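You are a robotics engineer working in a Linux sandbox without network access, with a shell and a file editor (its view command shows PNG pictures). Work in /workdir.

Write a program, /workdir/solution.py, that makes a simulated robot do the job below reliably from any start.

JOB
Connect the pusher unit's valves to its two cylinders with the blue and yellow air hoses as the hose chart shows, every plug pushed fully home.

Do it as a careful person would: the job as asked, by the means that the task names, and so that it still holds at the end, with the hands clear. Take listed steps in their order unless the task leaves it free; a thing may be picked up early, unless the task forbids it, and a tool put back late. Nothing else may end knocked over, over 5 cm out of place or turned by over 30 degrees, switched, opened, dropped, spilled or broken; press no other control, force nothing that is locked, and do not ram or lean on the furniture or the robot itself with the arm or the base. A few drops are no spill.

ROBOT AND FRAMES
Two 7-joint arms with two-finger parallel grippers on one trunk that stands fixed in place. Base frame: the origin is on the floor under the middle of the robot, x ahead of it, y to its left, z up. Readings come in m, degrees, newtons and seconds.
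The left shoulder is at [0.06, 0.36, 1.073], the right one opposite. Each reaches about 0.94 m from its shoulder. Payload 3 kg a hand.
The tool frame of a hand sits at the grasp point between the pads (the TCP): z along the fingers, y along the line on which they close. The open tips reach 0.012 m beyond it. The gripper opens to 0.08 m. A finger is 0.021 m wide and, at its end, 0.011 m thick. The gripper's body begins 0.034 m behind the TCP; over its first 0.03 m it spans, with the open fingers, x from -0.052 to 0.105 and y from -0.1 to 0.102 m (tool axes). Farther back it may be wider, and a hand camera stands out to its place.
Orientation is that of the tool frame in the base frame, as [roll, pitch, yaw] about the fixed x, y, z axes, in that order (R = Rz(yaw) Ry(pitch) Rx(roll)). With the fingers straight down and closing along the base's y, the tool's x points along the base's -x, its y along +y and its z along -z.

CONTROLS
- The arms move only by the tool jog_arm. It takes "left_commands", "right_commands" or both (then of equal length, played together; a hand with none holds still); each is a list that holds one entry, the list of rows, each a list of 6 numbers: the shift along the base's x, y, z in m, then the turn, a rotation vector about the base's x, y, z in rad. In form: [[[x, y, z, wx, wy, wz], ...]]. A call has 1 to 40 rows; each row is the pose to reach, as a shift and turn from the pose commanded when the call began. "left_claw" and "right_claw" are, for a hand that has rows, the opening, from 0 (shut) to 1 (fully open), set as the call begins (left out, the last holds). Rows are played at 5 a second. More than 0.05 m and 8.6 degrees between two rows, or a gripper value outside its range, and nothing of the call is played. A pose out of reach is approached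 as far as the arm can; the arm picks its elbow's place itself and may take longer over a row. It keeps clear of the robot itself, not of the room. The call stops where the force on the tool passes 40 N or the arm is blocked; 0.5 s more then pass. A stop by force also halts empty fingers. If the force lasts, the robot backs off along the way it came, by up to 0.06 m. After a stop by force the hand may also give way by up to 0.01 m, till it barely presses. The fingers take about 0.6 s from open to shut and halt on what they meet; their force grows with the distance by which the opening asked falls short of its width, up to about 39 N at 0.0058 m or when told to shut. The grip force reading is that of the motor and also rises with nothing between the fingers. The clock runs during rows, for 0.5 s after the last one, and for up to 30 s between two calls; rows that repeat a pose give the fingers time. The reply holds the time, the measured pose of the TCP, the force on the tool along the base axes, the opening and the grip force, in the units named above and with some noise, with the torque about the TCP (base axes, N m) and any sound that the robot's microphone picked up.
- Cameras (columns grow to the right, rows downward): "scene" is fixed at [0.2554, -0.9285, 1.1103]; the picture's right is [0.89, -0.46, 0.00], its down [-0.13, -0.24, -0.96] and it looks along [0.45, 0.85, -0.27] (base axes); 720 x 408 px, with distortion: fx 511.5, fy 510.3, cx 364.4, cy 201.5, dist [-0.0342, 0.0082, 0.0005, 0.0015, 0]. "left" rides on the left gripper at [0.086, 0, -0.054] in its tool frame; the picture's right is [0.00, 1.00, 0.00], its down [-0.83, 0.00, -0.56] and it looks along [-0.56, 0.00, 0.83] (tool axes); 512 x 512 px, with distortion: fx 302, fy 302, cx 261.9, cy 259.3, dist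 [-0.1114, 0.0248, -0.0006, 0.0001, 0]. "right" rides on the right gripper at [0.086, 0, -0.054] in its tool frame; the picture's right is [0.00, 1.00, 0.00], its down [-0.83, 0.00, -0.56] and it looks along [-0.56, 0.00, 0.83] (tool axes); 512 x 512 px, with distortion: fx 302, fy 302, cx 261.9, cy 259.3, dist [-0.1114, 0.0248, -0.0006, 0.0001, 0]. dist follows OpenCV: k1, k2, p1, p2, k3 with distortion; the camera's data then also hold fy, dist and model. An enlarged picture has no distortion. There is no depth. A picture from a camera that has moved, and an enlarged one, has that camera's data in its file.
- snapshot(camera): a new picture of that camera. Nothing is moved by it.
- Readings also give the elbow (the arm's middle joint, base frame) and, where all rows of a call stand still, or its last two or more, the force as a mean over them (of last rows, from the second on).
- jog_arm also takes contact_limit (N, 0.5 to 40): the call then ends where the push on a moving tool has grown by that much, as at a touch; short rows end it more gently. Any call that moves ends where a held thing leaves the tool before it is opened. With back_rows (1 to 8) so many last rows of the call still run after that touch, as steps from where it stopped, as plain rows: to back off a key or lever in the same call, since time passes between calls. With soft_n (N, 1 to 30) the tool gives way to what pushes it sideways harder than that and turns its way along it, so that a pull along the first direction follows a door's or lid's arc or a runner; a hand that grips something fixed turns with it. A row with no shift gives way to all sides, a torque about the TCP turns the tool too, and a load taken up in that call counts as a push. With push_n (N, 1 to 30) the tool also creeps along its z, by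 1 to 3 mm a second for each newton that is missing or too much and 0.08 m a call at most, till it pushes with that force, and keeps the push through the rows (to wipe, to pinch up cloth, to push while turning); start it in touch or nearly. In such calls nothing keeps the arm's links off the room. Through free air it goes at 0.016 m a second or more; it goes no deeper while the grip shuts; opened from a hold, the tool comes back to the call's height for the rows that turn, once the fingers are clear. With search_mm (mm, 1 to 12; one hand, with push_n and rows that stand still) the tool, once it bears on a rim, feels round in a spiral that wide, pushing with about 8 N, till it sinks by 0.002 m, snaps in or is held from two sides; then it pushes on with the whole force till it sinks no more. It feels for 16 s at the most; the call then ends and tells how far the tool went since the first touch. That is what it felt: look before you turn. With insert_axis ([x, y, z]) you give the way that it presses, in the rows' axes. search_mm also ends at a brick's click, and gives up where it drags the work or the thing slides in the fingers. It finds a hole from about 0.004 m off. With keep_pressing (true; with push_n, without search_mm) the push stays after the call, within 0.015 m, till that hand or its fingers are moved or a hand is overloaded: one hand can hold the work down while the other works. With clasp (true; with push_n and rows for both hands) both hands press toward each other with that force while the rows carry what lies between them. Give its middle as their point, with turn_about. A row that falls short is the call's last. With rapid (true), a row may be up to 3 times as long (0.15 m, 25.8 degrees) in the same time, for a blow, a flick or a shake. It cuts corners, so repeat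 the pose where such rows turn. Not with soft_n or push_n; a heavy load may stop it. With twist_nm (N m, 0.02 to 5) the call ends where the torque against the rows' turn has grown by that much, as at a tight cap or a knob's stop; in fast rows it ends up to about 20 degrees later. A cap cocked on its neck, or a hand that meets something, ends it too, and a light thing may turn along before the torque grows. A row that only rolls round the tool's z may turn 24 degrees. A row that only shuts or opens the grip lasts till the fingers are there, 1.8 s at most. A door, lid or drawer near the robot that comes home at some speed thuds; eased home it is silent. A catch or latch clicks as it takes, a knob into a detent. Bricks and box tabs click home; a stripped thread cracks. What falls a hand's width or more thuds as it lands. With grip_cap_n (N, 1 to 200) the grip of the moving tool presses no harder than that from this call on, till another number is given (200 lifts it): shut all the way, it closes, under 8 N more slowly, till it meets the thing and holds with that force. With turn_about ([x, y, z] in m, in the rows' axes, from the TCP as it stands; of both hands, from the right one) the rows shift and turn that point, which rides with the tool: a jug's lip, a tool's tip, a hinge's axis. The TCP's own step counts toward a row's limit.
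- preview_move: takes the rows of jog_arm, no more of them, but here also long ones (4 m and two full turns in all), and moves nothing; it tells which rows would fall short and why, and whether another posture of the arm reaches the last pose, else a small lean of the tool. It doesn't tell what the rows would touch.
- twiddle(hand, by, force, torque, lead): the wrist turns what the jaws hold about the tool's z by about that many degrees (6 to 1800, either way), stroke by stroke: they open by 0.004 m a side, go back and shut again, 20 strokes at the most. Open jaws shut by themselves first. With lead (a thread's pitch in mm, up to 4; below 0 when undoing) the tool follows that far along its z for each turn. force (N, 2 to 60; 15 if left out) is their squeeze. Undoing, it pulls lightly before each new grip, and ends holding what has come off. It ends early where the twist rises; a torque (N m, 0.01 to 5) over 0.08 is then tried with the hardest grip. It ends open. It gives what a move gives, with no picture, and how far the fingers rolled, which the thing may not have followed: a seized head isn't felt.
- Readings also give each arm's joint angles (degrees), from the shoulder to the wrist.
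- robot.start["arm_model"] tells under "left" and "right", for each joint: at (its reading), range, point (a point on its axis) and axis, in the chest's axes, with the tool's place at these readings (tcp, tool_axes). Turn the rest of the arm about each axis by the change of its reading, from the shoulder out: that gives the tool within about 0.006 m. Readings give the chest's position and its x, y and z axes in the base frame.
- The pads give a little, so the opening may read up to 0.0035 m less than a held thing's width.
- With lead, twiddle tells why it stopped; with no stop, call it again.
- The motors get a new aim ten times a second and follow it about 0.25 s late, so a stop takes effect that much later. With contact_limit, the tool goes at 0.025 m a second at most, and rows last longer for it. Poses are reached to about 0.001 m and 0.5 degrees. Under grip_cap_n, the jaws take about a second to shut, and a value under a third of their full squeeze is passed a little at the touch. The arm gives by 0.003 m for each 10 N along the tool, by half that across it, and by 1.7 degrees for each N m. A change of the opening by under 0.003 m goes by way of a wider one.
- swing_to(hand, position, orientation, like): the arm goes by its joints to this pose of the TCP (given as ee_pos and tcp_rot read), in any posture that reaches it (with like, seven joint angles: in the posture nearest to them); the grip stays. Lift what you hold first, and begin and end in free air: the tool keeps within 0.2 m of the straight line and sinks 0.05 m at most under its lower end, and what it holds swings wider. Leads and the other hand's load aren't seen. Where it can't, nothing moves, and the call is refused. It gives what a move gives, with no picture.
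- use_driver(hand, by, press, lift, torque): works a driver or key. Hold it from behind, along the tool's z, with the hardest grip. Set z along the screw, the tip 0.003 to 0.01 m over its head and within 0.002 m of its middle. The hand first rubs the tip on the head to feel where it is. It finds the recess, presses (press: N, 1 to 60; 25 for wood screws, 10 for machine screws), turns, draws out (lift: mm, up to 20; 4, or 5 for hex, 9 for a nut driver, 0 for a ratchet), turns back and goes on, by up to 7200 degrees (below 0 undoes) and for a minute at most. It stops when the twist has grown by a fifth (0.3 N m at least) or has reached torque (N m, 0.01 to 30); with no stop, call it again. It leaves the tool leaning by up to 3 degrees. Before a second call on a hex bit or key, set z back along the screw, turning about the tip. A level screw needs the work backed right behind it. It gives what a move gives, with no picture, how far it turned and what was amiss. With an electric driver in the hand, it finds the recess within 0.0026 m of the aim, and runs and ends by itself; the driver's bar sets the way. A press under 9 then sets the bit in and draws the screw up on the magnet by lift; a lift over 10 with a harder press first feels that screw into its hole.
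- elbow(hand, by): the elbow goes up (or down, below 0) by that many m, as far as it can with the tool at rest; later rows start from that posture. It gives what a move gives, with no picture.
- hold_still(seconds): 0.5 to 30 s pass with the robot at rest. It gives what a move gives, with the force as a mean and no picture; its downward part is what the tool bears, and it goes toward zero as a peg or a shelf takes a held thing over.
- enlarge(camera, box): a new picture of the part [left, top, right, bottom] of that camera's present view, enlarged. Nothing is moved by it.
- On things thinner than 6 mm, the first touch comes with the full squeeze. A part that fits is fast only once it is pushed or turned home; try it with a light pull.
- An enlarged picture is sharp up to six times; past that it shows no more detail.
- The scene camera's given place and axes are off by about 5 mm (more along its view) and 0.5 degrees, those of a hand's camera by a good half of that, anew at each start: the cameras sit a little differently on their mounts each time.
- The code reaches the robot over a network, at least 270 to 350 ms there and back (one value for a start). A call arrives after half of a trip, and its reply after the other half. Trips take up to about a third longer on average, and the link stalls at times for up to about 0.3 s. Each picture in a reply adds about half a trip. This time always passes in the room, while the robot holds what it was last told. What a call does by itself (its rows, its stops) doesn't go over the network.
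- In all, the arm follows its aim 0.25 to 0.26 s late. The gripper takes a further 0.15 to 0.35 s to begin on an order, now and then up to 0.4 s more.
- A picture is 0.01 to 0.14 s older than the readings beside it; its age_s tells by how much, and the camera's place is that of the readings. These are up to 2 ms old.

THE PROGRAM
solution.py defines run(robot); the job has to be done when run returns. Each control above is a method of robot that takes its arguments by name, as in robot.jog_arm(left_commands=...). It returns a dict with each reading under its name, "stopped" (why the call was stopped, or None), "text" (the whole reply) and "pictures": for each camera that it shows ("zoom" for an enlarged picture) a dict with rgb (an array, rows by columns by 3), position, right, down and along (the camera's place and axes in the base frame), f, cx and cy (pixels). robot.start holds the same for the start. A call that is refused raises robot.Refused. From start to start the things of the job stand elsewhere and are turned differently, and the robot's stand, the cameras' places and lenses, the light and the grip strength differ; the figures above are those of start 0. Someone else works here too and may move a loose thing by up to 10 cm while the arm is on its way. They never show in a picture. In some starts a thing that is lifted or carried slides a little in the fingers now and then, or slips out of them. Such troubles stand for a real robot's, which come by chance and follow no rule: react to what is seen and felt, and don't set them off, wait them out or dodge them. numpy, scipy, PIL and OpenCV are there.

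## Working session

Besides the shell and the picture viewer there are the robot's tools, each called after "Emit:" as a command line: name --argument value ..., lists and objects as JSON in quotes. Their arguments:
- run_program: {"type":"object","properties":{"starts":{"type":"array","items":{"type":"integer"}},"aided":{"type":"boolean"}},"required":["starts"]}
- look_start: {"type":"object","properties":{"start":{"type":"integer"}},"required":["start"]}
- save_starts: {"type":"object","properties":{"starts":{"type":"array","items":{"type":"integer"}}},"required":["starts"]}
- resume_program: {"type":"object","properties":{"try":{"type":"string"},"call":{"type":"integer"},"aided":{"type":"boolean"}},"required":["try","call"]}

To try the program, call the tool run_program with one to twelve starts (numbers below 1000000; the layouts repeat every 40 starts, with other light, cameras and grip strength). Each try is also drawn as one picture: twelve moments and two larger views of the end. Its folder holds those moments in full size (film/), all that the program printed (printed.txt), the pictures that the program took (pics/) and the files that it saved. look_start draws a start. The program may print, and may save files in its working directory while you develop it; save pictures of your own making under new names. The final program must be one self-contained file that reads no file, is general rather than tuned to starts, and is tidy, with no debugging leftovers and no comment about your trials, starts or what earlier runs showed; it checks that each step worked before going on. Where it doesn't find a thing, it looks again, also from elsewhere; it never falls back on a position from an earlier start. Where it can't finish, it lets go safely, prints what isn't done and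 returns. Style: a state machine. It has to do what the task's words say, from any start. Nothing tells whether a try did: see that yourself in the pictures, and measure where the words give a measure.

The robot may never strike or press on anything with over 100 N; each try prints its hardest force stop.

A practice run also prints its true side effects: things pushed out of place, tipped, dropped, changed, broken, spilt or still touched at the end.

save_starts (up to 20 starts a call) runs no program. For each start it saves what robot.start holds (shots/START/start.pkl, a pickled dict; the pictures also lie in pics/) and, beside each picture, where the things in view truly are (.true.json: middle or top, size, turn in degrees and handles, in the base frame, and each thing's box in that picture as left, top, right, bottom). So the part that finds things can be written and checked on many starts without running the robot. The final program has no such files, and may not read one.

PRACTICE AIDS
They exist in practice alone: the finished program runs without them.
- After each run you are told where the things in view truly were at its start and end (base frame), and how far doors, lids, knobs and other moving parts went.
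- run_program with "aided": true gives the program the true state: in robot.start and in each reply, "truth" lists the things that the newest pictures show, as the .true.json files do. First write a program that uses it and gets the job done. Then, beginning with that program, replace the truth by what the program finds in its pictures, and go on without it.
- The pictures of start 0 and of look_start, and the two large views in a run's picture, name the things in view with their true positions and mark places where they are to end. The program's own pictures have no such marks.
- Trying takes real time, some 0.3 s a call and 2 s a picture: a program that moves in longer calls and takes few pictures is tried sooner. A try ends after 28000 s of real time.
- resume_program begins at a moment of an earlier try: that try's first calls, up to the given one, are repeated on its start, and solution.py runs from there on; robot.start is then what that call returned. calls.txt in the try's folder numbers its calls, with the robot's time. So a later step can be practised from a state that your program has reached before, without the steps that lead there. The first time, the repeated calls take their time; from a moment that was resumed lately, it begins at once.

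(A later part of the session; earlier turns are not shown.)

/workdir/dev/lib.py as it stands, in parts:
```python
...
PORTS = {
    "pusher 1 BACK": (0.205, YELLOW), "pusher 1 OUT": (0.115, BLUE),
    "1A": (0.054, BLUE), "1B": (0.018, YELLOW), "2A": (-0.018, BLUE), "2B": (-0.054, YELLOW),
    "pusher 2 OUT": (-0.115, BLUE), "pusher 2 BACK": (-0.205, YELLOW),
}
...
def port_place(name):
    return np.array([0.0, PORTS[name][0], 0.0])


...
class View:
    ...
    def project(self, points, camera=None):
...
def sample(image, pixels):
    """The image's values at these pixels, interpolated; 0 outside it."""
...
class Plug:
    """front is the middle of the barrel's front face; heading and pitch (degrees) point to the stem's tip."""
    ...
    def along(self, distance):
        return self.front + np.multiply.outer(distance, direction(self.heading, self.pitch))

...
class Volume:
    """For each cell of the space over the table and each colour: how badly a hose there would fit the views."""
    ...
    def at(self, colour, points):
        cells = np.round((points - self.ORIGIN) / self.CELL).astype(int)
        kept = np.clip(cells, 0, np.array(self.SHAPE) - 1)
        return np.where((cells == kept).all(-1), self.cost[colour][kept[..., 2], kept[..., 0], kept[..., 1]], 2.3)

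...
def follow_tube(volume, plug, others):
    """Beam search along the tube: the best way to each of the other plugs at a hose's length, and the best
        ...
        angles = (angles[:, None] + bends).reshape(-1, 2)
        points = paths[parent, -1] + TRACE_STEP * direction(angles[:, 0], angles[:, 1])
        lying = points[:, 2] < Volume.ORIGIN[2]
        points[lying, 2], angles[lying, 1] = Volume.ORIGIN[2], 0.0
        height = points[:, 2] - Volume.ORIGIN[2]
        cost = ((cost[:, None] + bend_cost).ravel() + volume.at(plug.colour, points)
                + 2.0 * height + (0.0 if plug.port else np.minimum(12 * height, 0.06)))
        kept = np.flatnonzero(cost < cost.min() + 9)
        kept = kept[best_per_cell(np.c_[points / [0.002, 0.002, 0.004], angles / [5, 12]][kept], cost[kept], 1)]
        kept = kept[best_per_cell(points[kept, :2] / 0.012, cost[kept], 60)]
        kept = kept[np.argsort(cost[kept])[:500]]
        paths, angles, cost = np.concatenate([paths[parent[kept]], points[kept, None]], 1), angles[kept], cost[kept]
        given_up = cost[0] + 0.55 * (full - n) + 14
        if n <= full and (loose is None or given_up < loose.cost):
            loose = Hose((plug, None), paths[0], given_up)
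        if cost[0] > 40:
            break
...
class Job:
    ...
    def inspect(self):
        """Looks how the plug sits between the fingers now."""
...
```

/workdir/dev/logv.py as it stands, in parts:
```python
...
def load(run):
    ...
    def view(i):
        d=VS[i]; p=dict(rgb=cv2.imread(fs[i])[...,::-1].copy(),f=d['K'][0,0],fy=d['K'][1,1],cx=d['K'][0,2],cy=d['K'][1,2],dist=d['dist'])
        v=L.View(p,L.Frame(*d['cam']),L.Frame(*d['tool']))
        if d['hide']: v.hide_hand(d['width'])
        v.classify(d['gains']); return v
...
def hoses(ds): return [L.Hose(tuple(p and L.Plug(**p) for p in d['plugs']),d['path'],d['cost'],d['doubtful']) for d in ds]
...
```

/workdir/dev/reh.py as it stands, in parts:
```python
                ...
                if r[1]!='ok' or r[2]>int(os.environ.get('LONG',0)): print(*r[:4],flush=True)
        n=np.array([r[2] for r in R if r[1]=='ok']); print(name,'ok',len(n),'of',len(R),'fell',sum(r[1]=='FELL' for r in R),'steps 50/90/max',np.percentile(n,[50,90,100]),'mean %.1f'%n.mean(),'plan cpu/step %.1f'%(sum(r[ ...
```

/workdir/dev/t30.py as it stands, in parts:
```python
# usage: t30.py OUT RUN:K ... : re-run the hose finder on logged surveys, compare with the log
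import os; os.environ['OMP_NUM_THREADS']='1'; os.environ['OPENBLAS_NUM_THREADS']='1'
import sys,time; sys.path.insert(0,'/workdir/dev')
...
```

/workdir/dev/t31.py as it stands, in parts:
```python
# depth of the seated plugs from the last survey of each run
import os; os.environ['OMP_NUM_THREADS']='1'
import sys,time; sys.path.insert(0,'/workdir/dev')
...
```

View /workdir/dev/m.png

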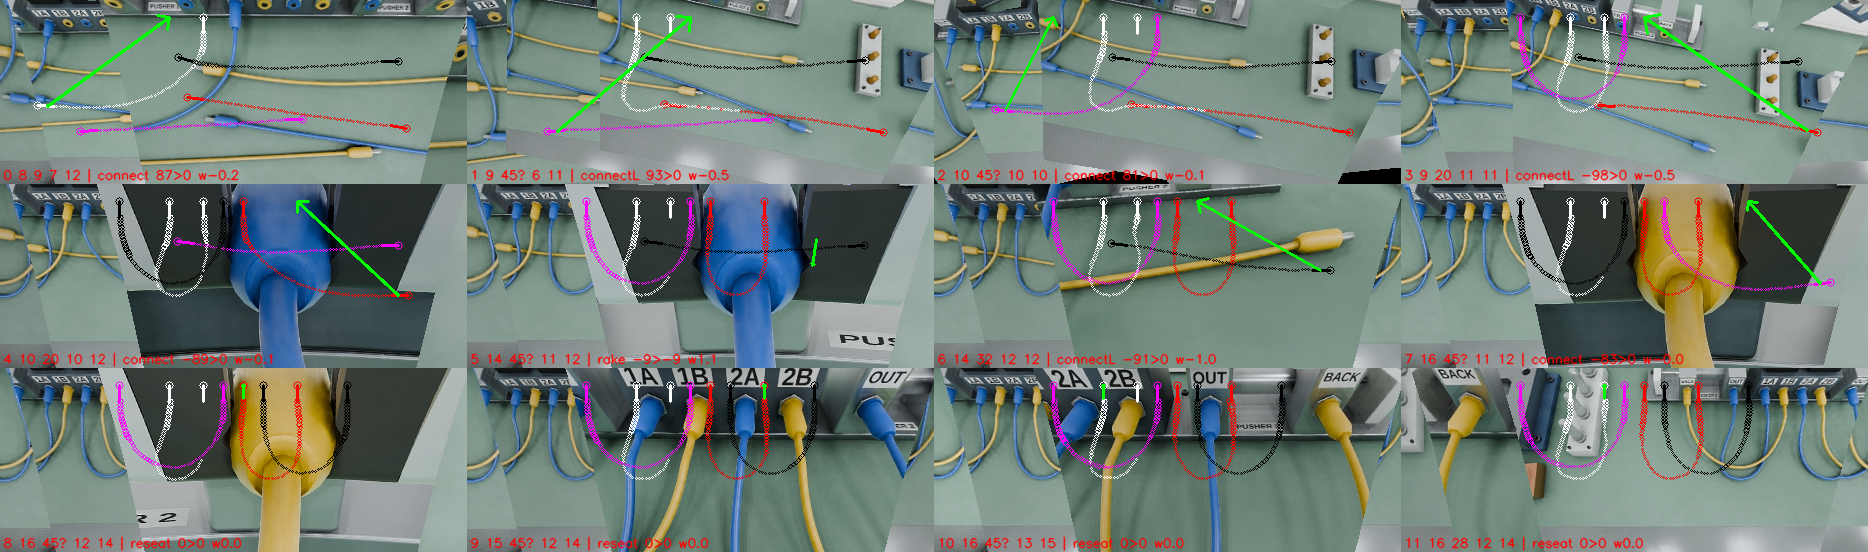

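View /workdir/runs/039_start93/film.png

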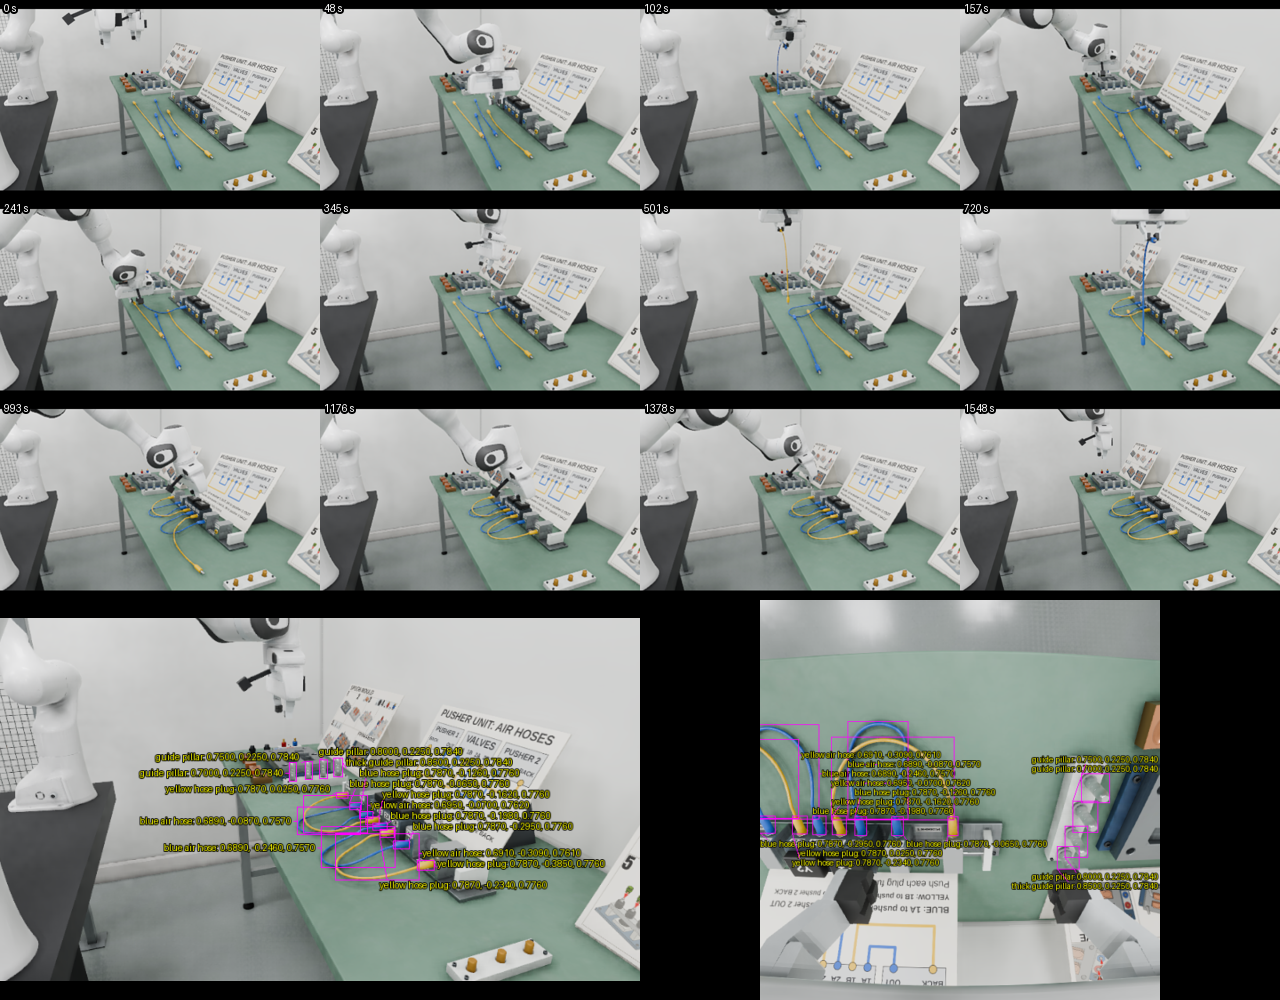

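```bash
cd /workdir; cat dev/logv.py | head -40; cat dev/t29.py; ls runs/039_start93/pics | head -40; ls runs/039_start93/pics | wc -l
```

```text
# usage: logv.py RUN [first last] : one tile for each planned step
import sys,glob,pickle,json; sys.path.insert(0,'/workdir/dev')
import lib as L, numpy as np, cv2
from io_ import *
def load(run):
    LOG,VS=pickle.load(open(run+'/log.pkl','rb'))
    fs=[f for f in glob.glob(run+'/pics/*.png') if not os.path.basename(f).startswith('000')]
    fs.sort(key=lambda f:int(os.path.basename(f).split('_')[0]))
    def view(i):
        d=VS[i]; p=dict(rgb=cv2.imread(fs[i])[...,::-1].copy(),f=d['K'][0,0],fy=d['K'][1,1],cx=d['K'][0,2],cy=d['K'][1,2],dist=d['dist'])
        v=L.View(p,L.Frame(*d['cam']),L.Frame(*d['tool']))
        if d['hide']: v.hide_hand(d['width'])
        v.classify(d['gains']); return v
    return LOG,view,fs
def hoses(ds): return [L.Hose(tuple(p and L.Plug(**p) for p in d['plugs']),d['path'],d['cost'],d['doubtful']) for d in ds]
if __name__=='__main__':
    run=sys.argv[1]; a,b=(int(sys.argv[2]),int(sys.argv[3])) if len(sys.argv)>3 else (0,99)
    LOG,view,fs=load(run); ims=[]; n=0; last=None; res=0.0018
    def tile(e,st):
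        V=[view(i) for i in range(e[1]-4,e[1])]; V.sort(key=lambda v:v.camera.p[1]); H=hoses(e[2])
        im,px=draw(L,V,H,x=(0.03,-0.30),y=(0.42,-0.42),res=res)
        t=f'{n} '+' '.join('%.0f%s'%(h.cost,'?' if h.doubtful else '') for h in H)
        if st:
            g=st[4]; e2=st[5] if st[5] is not None else L.port_place(st[6]); cv2.arrowedLine(im,px(g),px(e2),(0,255,0),2,tipLength=0.08)
            t+=f' | {st[1]} {g[3]:.0f}>{(st[5][3] if st[5] is not None else 0):.0f} w{st[7]:.1f}'
        cv2.putText(im,t,(3,im.shape[0]-5),0,0.42,(0,0,255),1,cv2.LINE_AA); return im
    for e in LOG:
        if e[0]=='survey': last=e
        if e[0]=='step':
            if a<=n<=b: ims.append(tile(last,e))
            n+=1
    if n<=b: ims.append(tile(last,None))
    montage(ims,4,'/workdir/dev/m.png')
import sys; sys.path.insert(0,'/workdir/dev')
from logv import *
run=sys.argv[1]; LOG,view,fs=load(run)
S=[e for e in LOG if e[0]=='survey']
ims=[]
for k in map(int,sys.argv[2:]):
    e=S[k]; V=[view(i) for i in range(e[1]-4,e[1])]; V.sort(key=lambda v:v.camera.p[1])
    ims.append(np.hstack([v.rgb[:400,:,::-1] for v in V]))
cv2.imwrite('/workdir/dev/m.png',np.vstack(ims))
133_left.json
133_left.png
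134_right.json
134_right.png
137_right.json
137_right.png
139_right.json
139_right.png
142_right.json
142_right.png
144_right.json
144_right.png
146_right.json
146_right.png
148_right.json
148_right.png
150_right.json
150_right.png
152_right.json
152_right.png
155_right.json
155_right.png
157_right.json
157_right.png
161_zoom.json
161_zoom.png
169_zoom.json
169_zoom.png
180_right.json
180_right.png
182_right.json
182_right.png
184_right.json
184_right.png
186_right.json
186_right.png
189_right.json
189_right.png
191_right.json
191_right.png
222
```

```bash
cd /workdir; mkdir -p /tmp/old039; mv runs/039_start93/pics/133_left.* runs/039_start93/pics/134_right.* /tmp/old039/; cat > dev/t33.py <<'EOF'
import sys; sys.path.insert(0,'/workdir/dev')
from logv import *
run,k=sys.argv[1].split(':'); LOG,view,fs=load('runs/'+run); e=[e for e in LOG if e[0]=='survey'][int(k)]
V=[view(i) for i in range(e[1]-4,e[1])]; V.sort(key=lambda v:v.camera.p[1])
vol=L.Volume(V); np.set_printoptions(precision=3,suppress=True,linewidth=200)
A=L.Plug(0,L.port_place('1A'),0.0,port='1A'); B=L.Plug(0,L.port_place('pusher 1 OUT'),0.0,port='pusher 1 OUT')
ims=[v.rgb[:400,:,::-1].copy() for v in V[1:]]
for (a,b),c in zip(((A,B),(B,A)),((0,0,255),(255,0,255))):
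    H=L.follow_tube(vol,a,[b]); print([(round(h.cost,1),len(h.path),all(h.plugs)) for h in H])
    p=H[0].path; print(np.c_[p*1000,vol.at(0,p)][::2].T.round(1))
    for v,im in zip(V[1:],ims):
        for q in v.project(p): cv2.circle(im,tuple(int(x) for x in q),1,c,-1)
top=np.hstack(ims); m=np.hstack([cv2.cvtColor((v.masks[0][:400]*255).astype(np.uint8),cv2.COLOR_GRAY2BGR) for v in V[1:]])
cv2.imwrite('/workdir/dev/m.png',np.vstack([top,m]))
EOF
python3 dev/t33.py 039_start93:1
```

```text
[(np.float64(28.4), 58, False)]
[[ -30.   -41.9  -53.8  -64.9  -75.3  -85.7  -96.8 -108.2 -119.7 -130.9 -142.4 -154.3 -163.9 -163.9 -161.3 -160.8 -161.4 -162.6 -163.7 -164.6 -165.2 -166.5 -168.4 -169.7 -171.1 -172.4 -173.5 -174.5
  -176.5]
 [  52.5   52.5   52.5   51.3   50.7   50.3   50.6   51.5   53.6   57.6   61.1   60.    53.5   41.9   30.2   18.2    6.2   -5.7  -17.7  -29.6  -41.6  -53.5  -65.4  -77.3  -89.2 -101.1 -113.1 -125.
  -136.9]
 [  -2.    -3.3   -5.1   -9.4  -15.4  -21.4  -25.7  -29.4  -31.9  -32.5  -32.5  -32.5  -32.5  -32.5  -32.5  -32.5  -32.5  -32.5  -32.5  -32.5  -32.5  -32.5  -32.5  -32.5  -32.5  -32.5  -32.5  -32.5
   -32.5]
 [   0.     0.1    0.2    0.2    0.2    0.4    0.3    0.2    0.2    0.1    0.1    0.     0.1    0.1    0.2    0.1    0.1    0.1    0.1    0.1    0.1    0.1    0.1    0.1    0.1    0.1    0.1    0.1
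     0.1]]
[(np.float64(26.1), 58, False)]
[[ -30.   -42.   -53.8  -65.5  -76.7  -87.8  -98.9 -109.8 -121.  -132.5 -144.1 -155.1 -163.3 -167.8 -169.4 -167.7 -164.  -160.5 -158.  -157.  -158.2 -159.9 -160.9 -161.9 -163.2 -164.4 -165.7 -166.4
  -167.1]
 [ 113.5  114.1  115.4  117.8  121.4  125.1  129.   133.4  136.7  139.3  139.1  134.9  126.8  115.8  104.    92.1   80.7   69.3   57.6   45.6   33.8   22.    10.    -1.9  -13.9  -25.8  -37.7  -49.7
   -61.7]
 [  -2.    -2.    -3.3   -4.5   -7.    -9.5  -12.   -14.5  -17.   -19.5  -22.   -24.5  -27.   -28.8  -29.5  -29.5  -29.5  -29.5  -29.5  -30.1  -31.3  -32.5  -32.5  -32.5  -32.5  -32.5  -32.5  -32.5
   -32.5]
 [   0.1    0.1    0.1    0.1    0.2    0.2    0.2    0.2    0.2    0.2    0.2    0.1    0.1    0.1    0.1    0.1    0.2    0.7    0.1    0.     0.1    0.1    0.1    0.1    0.1    0.1    0.1    0.1
     0.1]]
```

View /workdir/dev/m.png

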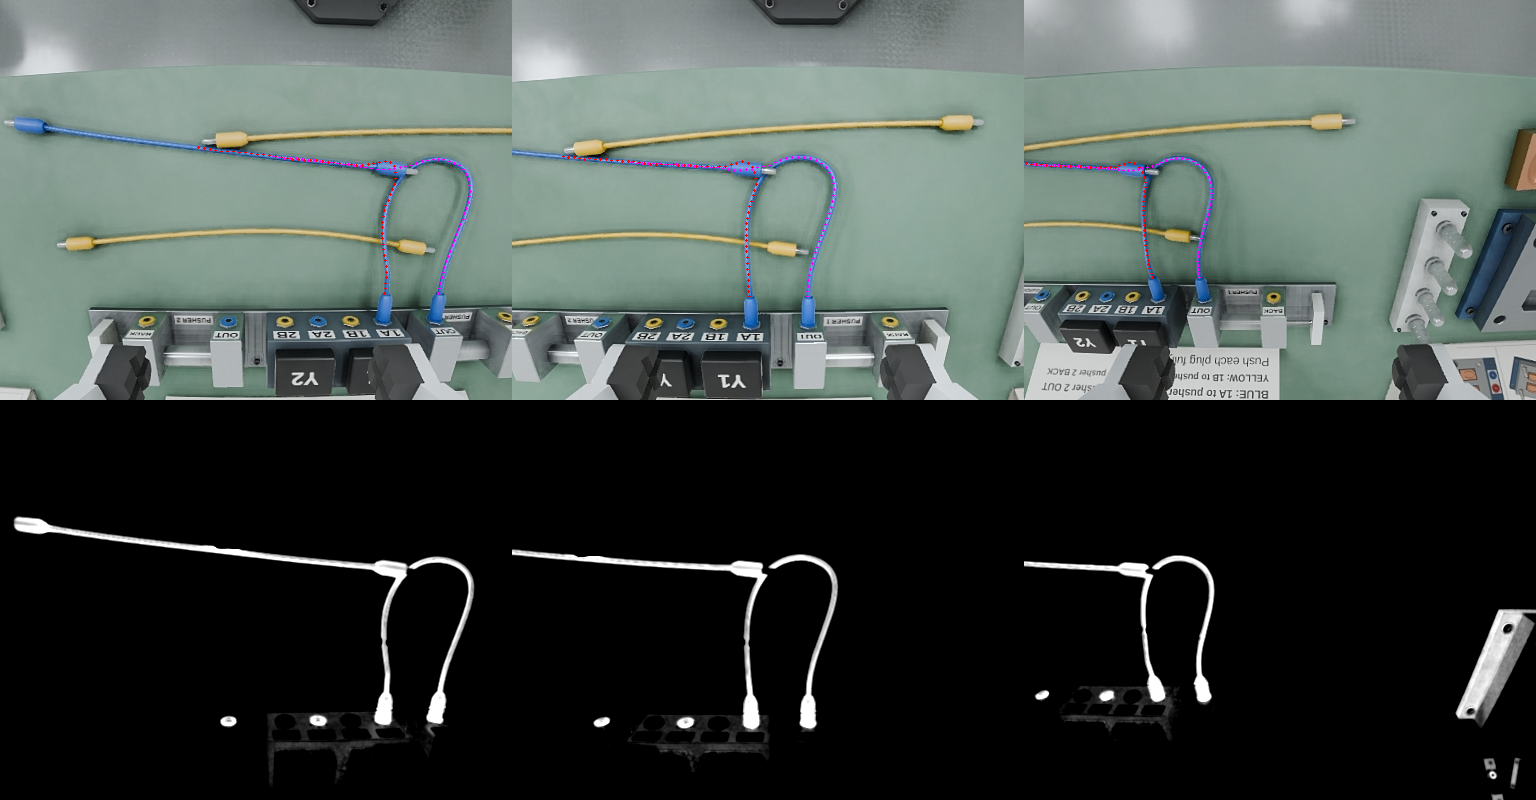

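```bash
cd /workdir; python3 dev/t33.py 039_start93:9
```

```text
[(np.float64(36.3), 36, False)]
[[ -30.   -41.9  -53.7  -65.1  -76.3  -86.6  -97.3 -108.2 -119.  -130.2 -141.  -151.3 -159.6 -165.6 -168.  -168.  -164.7 -158.4]
 [  52.5   52.5   51.9   50.7   50.    49.4   49.8   50.7   52.7   57.    62.    68.3   77.    87.3   99.   111.   122.5  132.7]
 [  -2.    -3.3   -5.1   -8.8  -13.1  -19.1  -24.6  -29.5  -32.5  -32.5  -32.5  -32.5  -32.5  -32.5  -32.5  -32.5  -32.5  -32.5]
 [   0.     0.1    0.1    0.2    0.2    0.3    0.2    0.2    0.7    1.     0.1    0.1    0.1    0.1    0.1    0.1    0.1    0.1]]
[(np.float64(31.7), 59, True), (np.float64(34.7), 39, False)]
[[ -30.   -41.8  -53.6  -65.2  -76.6  -87.5  -98.  -108.5 -119.4 -130.9 -142.6 -153.6 -162.4 -167.2 -168.9 -167.7 -163.2 -155.5 -146.3 -136.3 -124.8 -113.  -101.1  -89.3  -77.8  -66.4  -55.6  -45.
   -36.1  -28.2]
 [ 113.5  115.   116.8  119.1  122.1  126.   130.5  134.9  138.3  140.2  139.7  135.2  127.1  116.3  104.4   92.5   81.4   72.2   64.6   58.    54.4   52.6   51.1   53.    56.1   58.1   59.9   58.3
    55.6   54.3]
 [  -2.    -3.3   -4.5   -6.4   -8.9  -12.   -15.7  -19.4  -23.1  -25.6  -28.1  -29.3  -30.   -30.   -30.   -30.   -30.   -30.   -30.   -30.   -30.   -30.   -30.   -30.   -29.3  -26.2  -21.4  -15.9
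    -8.4    0.5]
 [   0.     0.1    0.1    0.2    0.2    0.2    0.2    0.2    0.2    0.2    0.8    0.2    0.1    0.1    0.1    0.1    0.1    0.1    0.3    0.2    1.1    0.3    0.3    1.     1.2    1.4    1.4    1.4
     0.9    0. ]]
```

View /workdir/dev/m.png

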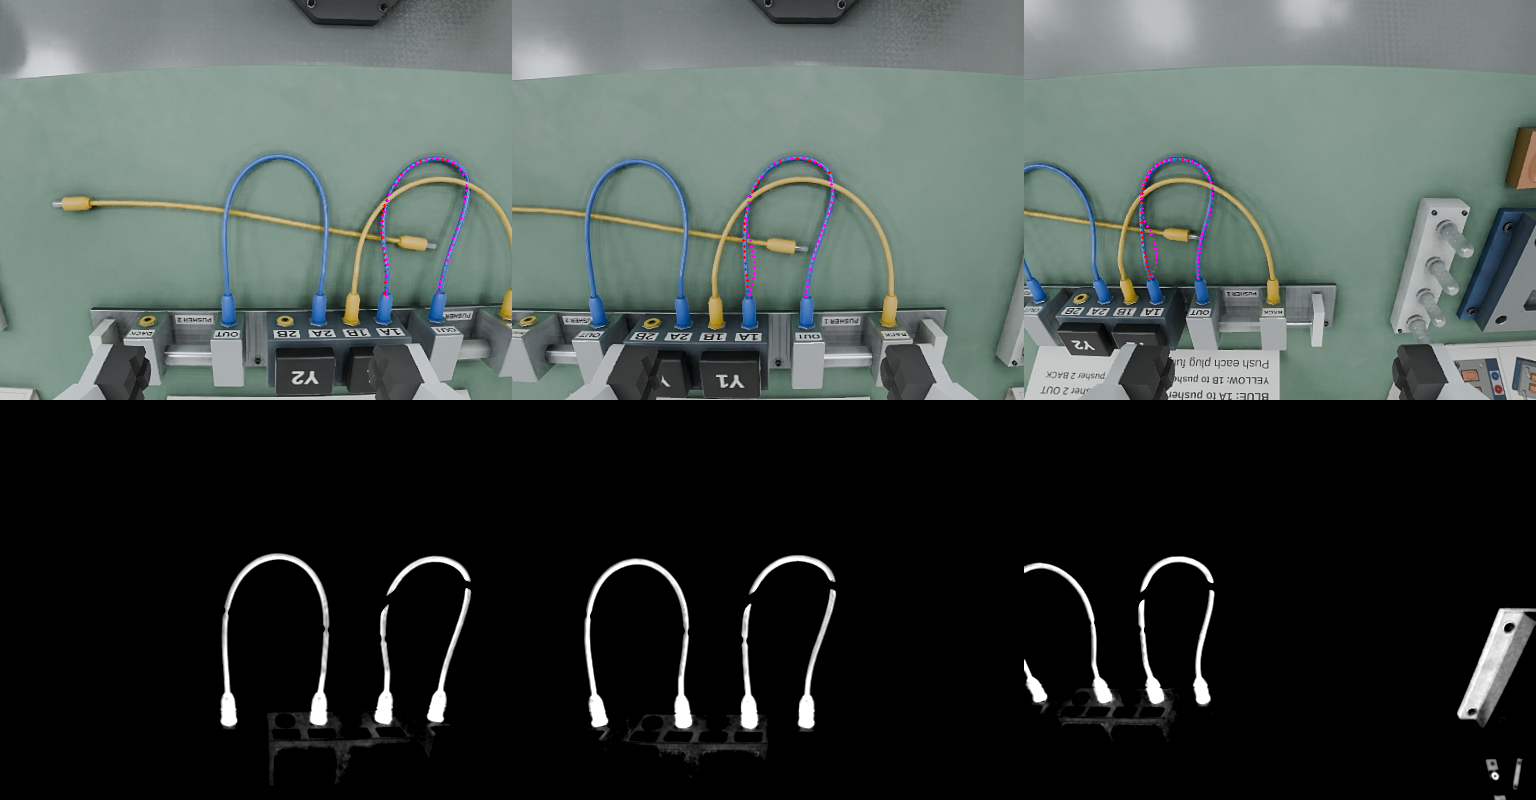

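```bash
cd /workdir; cat > dev/t34.py <<'EOF'
# finished hoses only: how often is the loop traced, for variants of the beam
import os; os.environ['OMP_NUM_THREADS']='1'; os.environ['OPENBLAS_NUM_THREADS']='1'
import sys,time,inspect; sys.path.insert(0,'/workdir/dev')
from logv import *
cv2.setNumThreads(1)
src=inspect.getsource(L.follow_tube)
VAR={'base':src,'p6':src.replace('[5, 12]','[5, 6]'),'p6w':src.replace('[5, 12]','[5, 6]').replace(', 60)',', 100)').replace(':500]',':600]'),
 'p6h8':src.replace('[5, 12]','[8, 6]'),'p11':src.replace('[5, 12]','[5, 11]')}
F={}
for k,s in VAR.items():
    d=dict(vars(L)); exec(s,d); F[k]=d['follow_tube']
def job(spec):
    run,k=spec.split(':'); LOG,view,fs=load('runs/'+run); e=[e for e in LOG if e[0]=='survey'][int(k)]
    V=[view(i) for i in range(e[1]-4,e[1])]; vol=L.Volume(V); out=[]
    for h in hoses(e[2]):
        if all(h.ports):
            r={}
            for k,f in F.items():
                r[k]=min([45]+[x.cost for a,b in (h.plugs,h.plugs[::-1]) for x in f(vol,a,[b]) if all(x.plugs)])
            out.append(r)
    return spec,out
if __name__=='__main__':
    import multiprocessing as mp; A=[]
    with mp.Pool(2) as p:
        for spec,out in p.imap(job,sys.argv[1:]):
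            A+=out
            for r in out:
                if max(r.values())>30: print(spec,' '.join('%s %.0f'%kv for kv in r.items()),flush=True)
    for k in F: print(k,len(A),'mean %.1f'%np.mean([r[k] for r in A]),'fail',sum(r[k]>=45 for r in A))
EOF
time python3 dev/t34.py 039_start93:1 039_start93:3 039_start93:9 039_start93:12 038_start92:9 038_start92:13 035_start67:4 035_start67:8 030_start40:11 030_start41:11 030_start43:9 030_start51:8 030_start52:12 030_start53:5 032_start44:6 032_start48:8 032_start55:8 032_start58:8; grep -l "not confirmed" runs/03*/printed.txt
```

```text
039_start93:1 base 45 p6 22 p6w 16 p6h8 16 p11 16
039_start93:3 base 45 p6 18 p6w 18 p6h8 19 p11 19
039_start93:9 base 32 p6 17 p6w 17 p6h8 18 p11 18
039_start93:12 base 45 p6 17 p6w 17 p6h8 18 p11 17
038_start92:13 base 45 p6 19 p6w 19 p6h8 19 p11 19
035_start67:4 base 45 p6 12 p6w 12 p6h8 12 p11 12
035_start67:8 base 45 p6 16 p6w 16 p6h8 16 p11 16
030_start40:11 base 45 p6 14 p6w 14 p6h8 14 p11 14
030_start41:11 base 45 p6 13 p6w 13 p6h8 13 p11 13
030_start43:9 base 45 p6 15 p6w 15 p6h8 16 p11 16
030_start52:12 base 45 p6 28 p6w 24 p6h8 27 p11 30
030_start53:5 base 45 p6 20 p6w 20 p6h8 20 p11 20
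032_start48:8 base 45 p6 11 p6w 11 p6h8 12 p11 12
032_start58:8 base 45 p6 45 p6w 45 p6h8 45 p11 45
base 43 mean 23.2 fail 13
p6 43 mean 14.2 fail 1
p6w 43 mean 14.0 fail 1
p6h8 43 mean 14.4 fail 1
p11 43 mean 14.5 fail 1
runs/030_start40/printed.txt
runs/030_start41/printed.txt
runs/030_start42/printed.txt
runs/030_start45/printed.txt
runs/030_start52/printed.txt
runs/032_start48/printed.txt
runs/032_start58/printed.txt
runs/038_start93/printed.txt
real	1m13.299s
user	2m17.283s
sys	0m1.480s
```

```bash
cd /workdir; sed -i 's|angles / \[5, 12\]|angles / [5, 11]|' src/b2_hoses.py; bash dev/build.sh; grep -n "angles / \[" dev/lib.py
S=""; add(){ r=$1; shift; for k in "$@"; do S="$S $r:$k"; done; }
add 038_start93 3 4 5 6 7 8 9 10 11 12 13 14 15 16 17 18; add 025_start28 1 3 6 7; add 030_start42 3 5 7 9 13 17 22 26; add 030_start52 1 2 10 14; add 032_start55 3 7 10; add 032_start56 5 6; add 032_start58 4 5;  add 035_start63 1; add 036_start70 1 3; add 038_start92 9 11
(time python3 dev/t30.py all $S) > /tmp/reg1.txt 2>&1; cat /tmp/reg1.txt
```

```text
551:        kept = kept[best_per_cell(np.c_[points / [0.002, 0.002, 0.004], angles / [5, 11]][kept], cost[kept], 1)]
038_start93:3 | b1A:1OUT:17 b11 y1B:40- y12 -> b11 b1A:1OUT:17 y12 y1B:41-? | 17s
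038_start93:4 | b1OUT:1A:45? b12 y1B:16 y42- -> b10 b1OUT:1A:16 y12 y1B:39-? | 17s
038_start93:5 | b1OUT:1A:19 b11 y1B:40- y13 -> b10 b1A:1OUT:16 y12 y1B:41-? | 19s
038_start93:6 | b1OUT:1A:18 b10 y1B:41- y11 -> b9 b1OUT:1A:17 y11 y1B:43-? | 18s
038_start93:7 | b1OUT:1A:45? b11 y1B:14 -> b11 b1OUT:1A:17 y12 y1B:42-? | 22s
038_start93:8 | b1A:1OUT:18 b11 y1B:14 -> b11 b1A:1OUT:17 y11 y1B:40-? | 20s
038_start93:9 | b1OUT:1A:22 b12 y1B:15 -> b11 b1A:1OUT:16 y12? y1B:41-? | 22s
038_start93:10 | b1A:1OUT:18 b10 y1B:14 -> b9 b1OUT:1A:16 y11 y1B:41-? | 19s
038_start93:11 | b1A:1OUT:18 b12 y1B:16 -> b11 b1OUT:1A:16 y13 y1B:42-? | 21s
038_start93:12 | b1A:1OUT:18 b10 y1B:17 -> b10 b1A:1OUT:16 y12? y1B:42-? | 22s
038_start93:13 | b1A:1OUT:19 b11 y1B:15 -> b11 b1A:1OUT:17 y13 y1B:42-? | 21s
038_start93:14 | b1OUT:1A:18 b12 y1B:15 -> b12 b1OUT:1A:17 y12 y1B:43-? | 24s
038_start93:15 | b1OUT:1A:23 b2A:12 y1B:18 -> b2A:11 b1OUT:1A:15 y13? y1B:42-? | 18s
038_start93:16 | b1A:1OUT:16 b2A:11 y1B:17 -> b2A:11 b1A:1OUT:15 y13? y1B:42-? | 19s
038_start93:17 | b1OUT:1A:18 b2A:12 y1B:17 -> b2A:11 b1OUT:1A:15 y13? y1B:42-? | 21s
038_start93:18 | b1A:1OUT:18 b2A:11 y1B:16 -> b2A:10 b1OUT:1A:15 y13? y1B:42-? | 25s
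025_start28:1 | b2A:36- b7 y5 y6 -> b6 b2A:37-? y5 y5 | 20s
025_start28:3 | b2A:38- b6 y5 y4 -> b6 b2A:35-? y4 y5 | 18s
025_start28:6 | b2OUT:2A:13 b7 y5 y28- -> b6 b2OUT:2A:11 y5 y28- | 19s
025_start28:7 | b2OUT:2A:12 b7 y29- y6 -> b7 b2OUT:2A:12 y6 y28- | 22s
030_start42:3 | b2A:31- b6? y6 y5 -> b5 b2A:38-? y4 y6 | 16s
030_start42:5 | b2A:30- b5? y5 y4 -> b5 b2A:38-? y4 y5 | 20s
030_start42:7 | b2A:13? b26- y6 y5 -> b5 b2A:38-? y4 y6 | 18s
030_start42:9 | b2A:33- b5? y6 y5 -> b5 b2A:38-? y5 y5 | 16s
030_start42:13 | b2A:31- b5 y5 y6 -> b5 b2A:38-? y5 y6 | 17s
030_start42:17 | b2A:36- b11 y2B:2BACK:8 y5 -> b11 b2A:36-? y5 y2BACK:2B:8 | 17s
030_start42:22 | b1A:7 b2A:9 y2B:2BACK:8 y4? -> b1A:7 b2A:9 y4 y2BACK:2B:7 | 20s
030_start42:26 | b1OUT:1A:19 b2OUT:2A:45? y1B:1BACK:8 y2B:2BACK:10 -> b1OUT:1A:15 b2OUT:2A:45? y1BACK:1B:8 y2B:2BACK:8 | 18s
030_start52:1 | b2A:38- b8 y7 y6 -> b7 b2A:38-? y6 y7 | 13s
030_start52:2 | b2A:39- b8 y7 y7 -> b7 b2A:39-? y7 y7 | 13s
030_start52:10 | b2A:2OUT:45? b12 y1BACK:1B:12 y2BACK:2B:17 -> b12 b2A:2OUT:45? y1BACK:1B:11 y2B:2BACK:15 | 15s
030_start52:14 | b1A:9 b2A:2OUT:45? y1BACK:1B:13 y2BACK:2B:17 -> b1A:9 b2OUT:2A:27 y1BACK:1B:13 y2B:2BACK:15 | 15s
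032_start55:3 | b1A:1OUT:15 b10 y2B:12 y15? -> b10 b1OUT:1A:15 y2B:11 y15? | 16s
032_start55:7 | b1OUT:1A:15 b12 y2B:40- y10 -> b11 b1OUT:1A:15 y10 y2B:41- | 15s
032_start55:10 | b1A:1OUT:15 b13 y2B:2BACK:45? y9 -> b12 b1OUT:1A:14 y9 y2B:2BACK:15 | 16s
032_start56:5 | b2OUT:2A:15 b8 y2B:40- y12 -> b8 b2OUT:2A:15 y12 y2B:40-? | 24s
032_start56:6 | b2A:2OUT:15 b8 y2B:38- y14 -> b7 b2OUT:2A:13 y13 y2B:38-? | 24s
032_start58:4 | b1A:37- b2A:9 y11 y13? -> b2A:9 b1A:38- y9 y13? | 15s
032_start58:5 | b1A:37- b2A:9 y9 y14 -> b2A:9 b1A:38- y9 y14 | 18s
035_start63:1 | b1OUT:54- b6 y6 y5 -> b11 b1OUT:32 y4 y6 | 14s
036_start70:1 | b10 b8 y8 y16? -> b7 b9 y8 y15? | 13s
036_start70:3 | b2A:2OUT:45? b7 y9 y10 -> b6 b2OUT:2A:13 y9 y10 | 12s
038_start92:9 | b1A:12 b2A:2OUT:16 y2BACK:2B:13 y14? -> b1A:12 b2OUT:2A:16 y2BACK:2B:12 y13 | 12s
038_start92:11 | b1OUT:1A:20 b2A:2OUT:14 y2BACK:2B:12 y15? -> b1OUT:1A:15 b2OUT:2A:15 y2BACK:2B:12 y14 | 15s
44 same 9 cpu max 25

real	7m7.036s
user	13m22.277s
sys	0m20.442s
```

```bash
cd /workdir; grep "step \|hoses" runs/035_start63/log.txt | head -6 | cut -c1-220; cat runs/035_start63/printed.txt | tail -1; python3 dev/t29.py runs/035_start63 1 2; cp dev/m.png dev/m2.png; python3 dev/t30.py all 035_start63:1 035_start63:2
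```

```text
   hoses [(0, (None, None), 6, False, True), (0, (None, None), 11, False, True), (1, (None, None), 6, False, True), (1, (None, None), 4, False, True)] cpu 19.9
   step shift 1 (None, None) 2 [-0.126, -0.072, -0.018, -99.168, 0.0] [-0.193, -0.225, -0.018, -106.109, 0.0] None 0.94 cpu 5.5
   hoses [(0, ('pusher 1 OUT', None), 53, False, False), (0, (None, None), 5, False, True), (1, (None, None), 6, False, True), (1, (None, None), 4, False, True)] cpu 19.6
   hoses [(0, (None, None), 6, False, True), (0, (None, None), 11, False, True), (1, (None, None), 5, False, True), (1, (None, None), 4, False, True)] cpu 19.0
   step rake 1 (None, None) 21 [-0.074, 0.151, -0.02, -17.106, 20.0] [-0.181, 0.184, -0.02, -17.106, 20.0] None 0.88 cpu 4.8
   hoses [(0, (None, None), 5, False, True), (0, (None, None), 8, False, True), (1, (None, None), 8, False, True), (1, (None, None), 12, False, True)] cpu 21.2
 p[descend>set_]? rake p rake 1B 1BACK 2B 2BACK p 1A 1OUT 2A 2OUT | real 2040
035_start63:1 | b1OUT:54- b6 y6 y5 -> b11 b1OUT:32 y4 y6 | 12s
035_start63:2 | b6 b11 y5 y5 -> b6 b11 y5 y5 | 14s
2 same 1 cpu max 14
```

View /workdir/dev/m2.png

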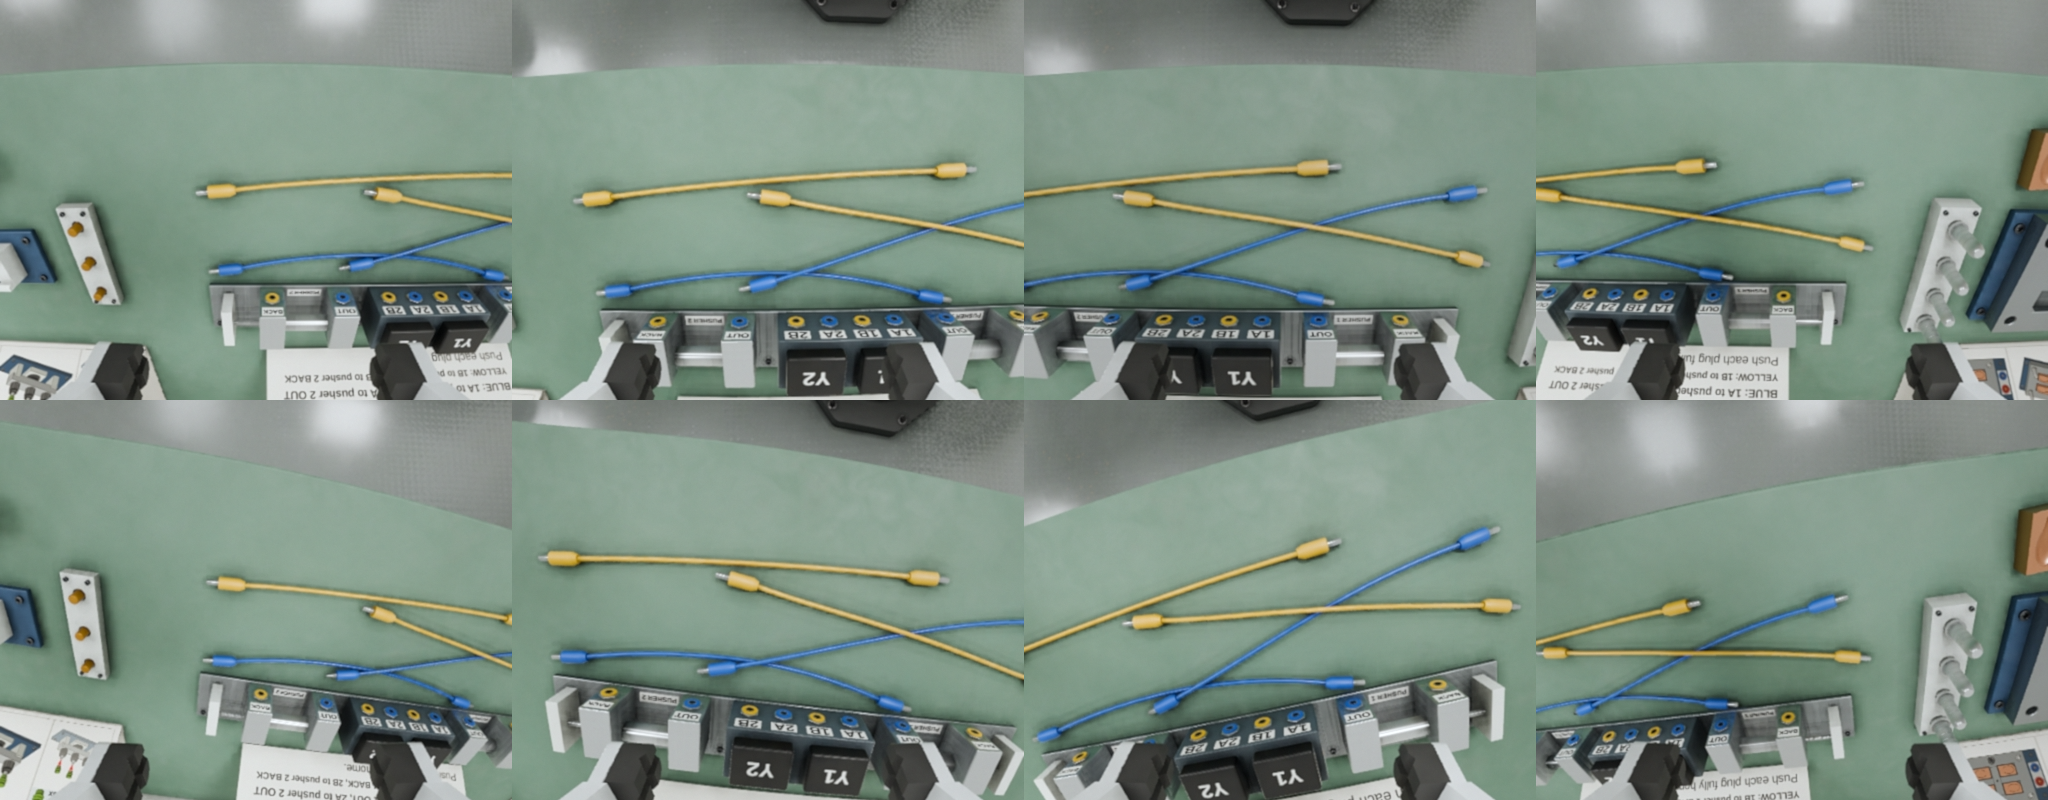

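```bash
cd /workdir; cat > dev/t35.py <<'EOF'
import os; os.environ['OMP_NUM_THREADS']='1'; os.environ['OPENBLAS_NUM_THREADS']='1'
import sys,time,inspect; sys.path.insert(0,'/workdir/dev')
from logv import *
cv2.setNumThreads(1)
def job(run):
    try: LOG,view,fs=load(run)
    except Exception as e: return []
    out=[]
    for k,e in enumerate([e for e in LOG if e[0]=='survey'][:22]):
        V=[view(i) for i in range(e[1]-4,e[1])]
        for name,(_,colour) in L.PORTS.items():
            barrel=L.Plug(colour,L.port_place(name),0.0).along(np.linspace(-0.008,-0.026,5))
            seen=np.array([L.sample(v.clear,v.project(barrel)) for v in V]); col=np.array([L.sample(v.masks[colour],v.project(barrel)) for v in V])
            s=(seen*col).sum(0)/(seen.sum(0)+0.15)
            out.append((run[5:],k,name,name in e[3],np.median(s),s.min(),s.mean(),seen.sum(0).mean()))
    return out
if __name__=='__main__':
    import multiprocessing as mp
    with mp.Pool(2) as p: A=sum(p.map(job,sorted(glob.glob('runs/03[0-8]_start*')+glob.glob('runs/025_start*'))),[])
    pickle.dump(A,open('/tmp/t35.pkl','wb'))
    T=[a for a in A if a[3]]; F=[a for a in A if not a[3]]; print(len(T),len(F))
    for j in (4,5,6):
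        print('true low',[(a[0],a[1],a[2],round(float(a[j]),2)) for a in sorted(T,key=lambda a:a[j])[:8]]); print('false high',[(a[0],a[1],a[2],round(float(a[j]),2)) for a in sorted(F,key=lambda a:-a[j])[:10]]); print()
EOF
time python3 dev/t35.py
```

```text
2943 3857
true low [('036_start76', 11, 'pusher 2 BACK', 0.78), ('038_start84', 8, 'pusher 1 BACK', 0.78), ('036_start76', 9, 'pusher 2 BACK', 0.8), ('036_start76', 2, '2B', 0.8), ('030_start51', 12, 'pusher 1 BACK', 0.81), ('036_start76', 8, 'pusher 2 BACK', 0.82), ('036_start76', 11, 'pusher 1 BACK', 0.82), ('036_start76', 10, 'pusher 2 BACK', 0.83)]
false high [('035_start63', 1, 'pusher 1 OUT', 0.5), ('025_start23', 0, 'pusher 1 OUT', 0.42), ('035_start63', 2, 'pusher 1 OUT', 0.37), ('035_start63', 0, 'pusher 1 OUT', 0.34), ('025_start23', 4, 'pusher 1 OUT', 0.31), ('025_start23', 1, 'pusher 1 OUT', 0.3), ('036_start70', 0, '1A', 0.29), ('036_start72', 0, 'pusher 1 OUT', 0.29), ('025_start23', 6, 'pusher 1 OUT', 0.27), ('025_start23', 2, 'pusher 1 OUT', 0.26)]

true low [('036_start74', 6, 'pusher 1 BACK', 0.71), ('030_start51', 13, 'pusher 1 BACK', 0.72), ('036_start74', 8, 'pusher 1 BACK', 0.72), ('036_start74', 7, 'pusher 1 BACK', 0.73), ('036_start74', 3, 'pusher 1 BACK', 0.73), ('030_start51', 12, 'pusher 1 BACK', 0.73), ('036_start76', 11, 'pusher 1 BACK', 0.73), ('036_start76', 2, '2B', 0.73)]
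false high [('035_start63', 2, 'pusher 1 OUT', 0.25), ('035_start63', 1, 'pusher 1 OUT', 0.25), ('025_start23', 0, 'pusher 1 OUT', 0.24), ('035_start63', 0, 'pusher 1 OUT', 0.17), ('036_start72', 0, 'pusher 1 OUT', 0.07), ('036_start72', 1, 'pusher 1 OUT', 0.06), ('030_start51', 0, 'pusher 2 BACK', 0.06), ('036_start72', 2, 'pusher 1 OUT', 0.03), ('036_start72', 4, 'pusher 1 OUT', 0.01), ('025_start23', 5, 'pusher 1 OUT', 0.01)]

true low [('036_start76', 11, 'pusher 2 BACK', 0.78), ('036_start76', 9, 'pusher 2 BACK', 0.79), ('036_start76', 2, '2B', 0.81), ('036_start76', 8, 'pusher 2 BACK', 0.82), ('030_start51', 12, 'pusher 1 BACK', 0.82), ('036_start76', 11, 'pusher 1 BACK', 0.83), ('036_start76', 6, 'pusher 2 BACK', 0.83), ('038_start84', 9, 'pusher 1 BACK', 0.83)]
false high [('035_start63', 1, 'pusher 1 OUT', 0.47), ('025_start23', 0, 'pusher 1 OUT', 0.42), ('035_start63', 0, 'pusher 1 OUT', 0.39), ('035_start63', 2, 'pusher 1 OUT', 0.35), ('030_start51', 0, 'pusher 2 BACK', 0.32), ('036_start70', 0, '1A', 0.3), ('038_start91', 0, 'pusher 2 BACK', 0.28), ('036_start72', 0, 'pusher 1 OUT', 0.27), ('036_start72', 1, 'pusher 1 OUT', 0.24), ('025_start23', 1, 'pusher 1 OUT', 0.21)]

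real	1m35.173s
user	2m46.007s
sys	0m3.269s
```

```bash
cd /workdir; sed -i 's/np.linspace(-0.008,-0.026,5)/np.linspace(-0.013,-0.029,5)/' dev/t35.py; python3 dev/t35.py
```

```text
2943 3857
true low [('036_start76', 11, 'pusher 2 BACK', 0.77), ('036_start76', 9, 'pusher 2 BACK', 0.78), ('038_start84', 8, 'pusher 1 BACK', 0.79), ('036_start76', 2, '2B', 0.8), ('036_start76', 8, 'pusher 2 BACK', 0.81), ('036_start76', 6, 'pusher 2 BACK', 0.81), ('030_start51', 12, 'pusher 1 BACK', 0.81), ('036_start76', 5, 'pusher 2 BACK', 0.82)]
false high [('035_start63', 1, 'pusher 1 OUT', 0.51), ('025_start23', 0, 'pusher 1 OUT', 0.4), ('035_start63', 0, 'pusher 1 OUT', 0.34), ('035_start63', 2, 'pusher 1 OUT', 0.31), ('025_start23', 1, 'pusher 1 OUT', 0.29), ('036_start72', 0, 'pusher 1 OUT', 0.28), ('025_start23', 2, 'pusher 1 OUT', 0.26), ('036_start72', 1, 'pusher 1 OUT', 0.24), ('025_start23', 5, 'pusher 1 OUT', 0.24), ('025_start23', 6, 'pusher 1 OUT', 0.24)]

true low [('036_start74', 6, 'pusher 1 BACK', 0.69), ('036_start74', 3, 'pusher 1 BACK', 0.73), ('036_start74', 7, 'pusher 1 BACK', 0.73), ('036_start76', 2, '2B', 0.73), ('030_start51', 13, 'pusher 1 BACK', 0.74), ('030_start51', 12, 'pusher 1 BACK', 0.74), ('036_start76', 11, 'pusher 1 BACK', 0.74), ('032_start55', 16, 'pusher 1 BACK', 0.74)]
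false high [('035_start63', 2, 'pusher 1 OUT', 0.26), ('035_start63', 1, 'pusher 1 OUT', 0.25), ('025_start23', 0, 'pusher 1 OUT', 0.24), ('035_start63', 0, 'pusher 1 OUT', 0.17), ('036_start72', 0, 'pusher 1 OUT', 0.07), ('036_start72', 1, 'pusher 1 OUT', 0.06), ('036_start72', 2, 'pusher 1 OUT', 0.04), ('030_start51', 0, 'pusher 2 BACK', 0.03), ('036_start72', 4, 'pusher 1 OUT', 0.02), ('025_start23', 5, 'pusher 1 OUT', 0.02)]

true low [('036_start76', 11, 'pusher 2 BACK', 0.8), ('036_start76', 2, '2B', 0.81), ('036_start76', 9, 'pusher 2 BACK', 0.81), ('030_start51', 12, 'pusher 1 BACK', 0.82), ('036_start76', 11, 'pusher 1 BACK', 0.82), ('036_start76', 8, 'pusher 2 BACK', 0.83), ('038_start84', 6, 'pusher 1 BACK', 0.83), ('038_start84', 8, 'pusher 1 BACK', 0.83)]
false high [('035_start63', 1, 'pusher 1 OUT', 0.5), ('025_start23', 0, 'pusher 1 OUT', 0.45), ('035_start63', 0, 'pusher 1 OUT', 0.42), ('035_start63', 2, 'pusher 1 OUT', 0.35), ('038_start91', 0, 'pusher 2 BACK', 0.3), ('030_start51', 0, 'pusher 2 BACK', 0.29), ('036_start72', 0, 'pusher 1 OUT', 0.27), ('036_start70', 0, '1A', 0.26), ('036_start72', 1, 'pusher 1 OUT', 0.24), ('032_start44', 0, 'pusher 1 OUT', 0.22)]
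```

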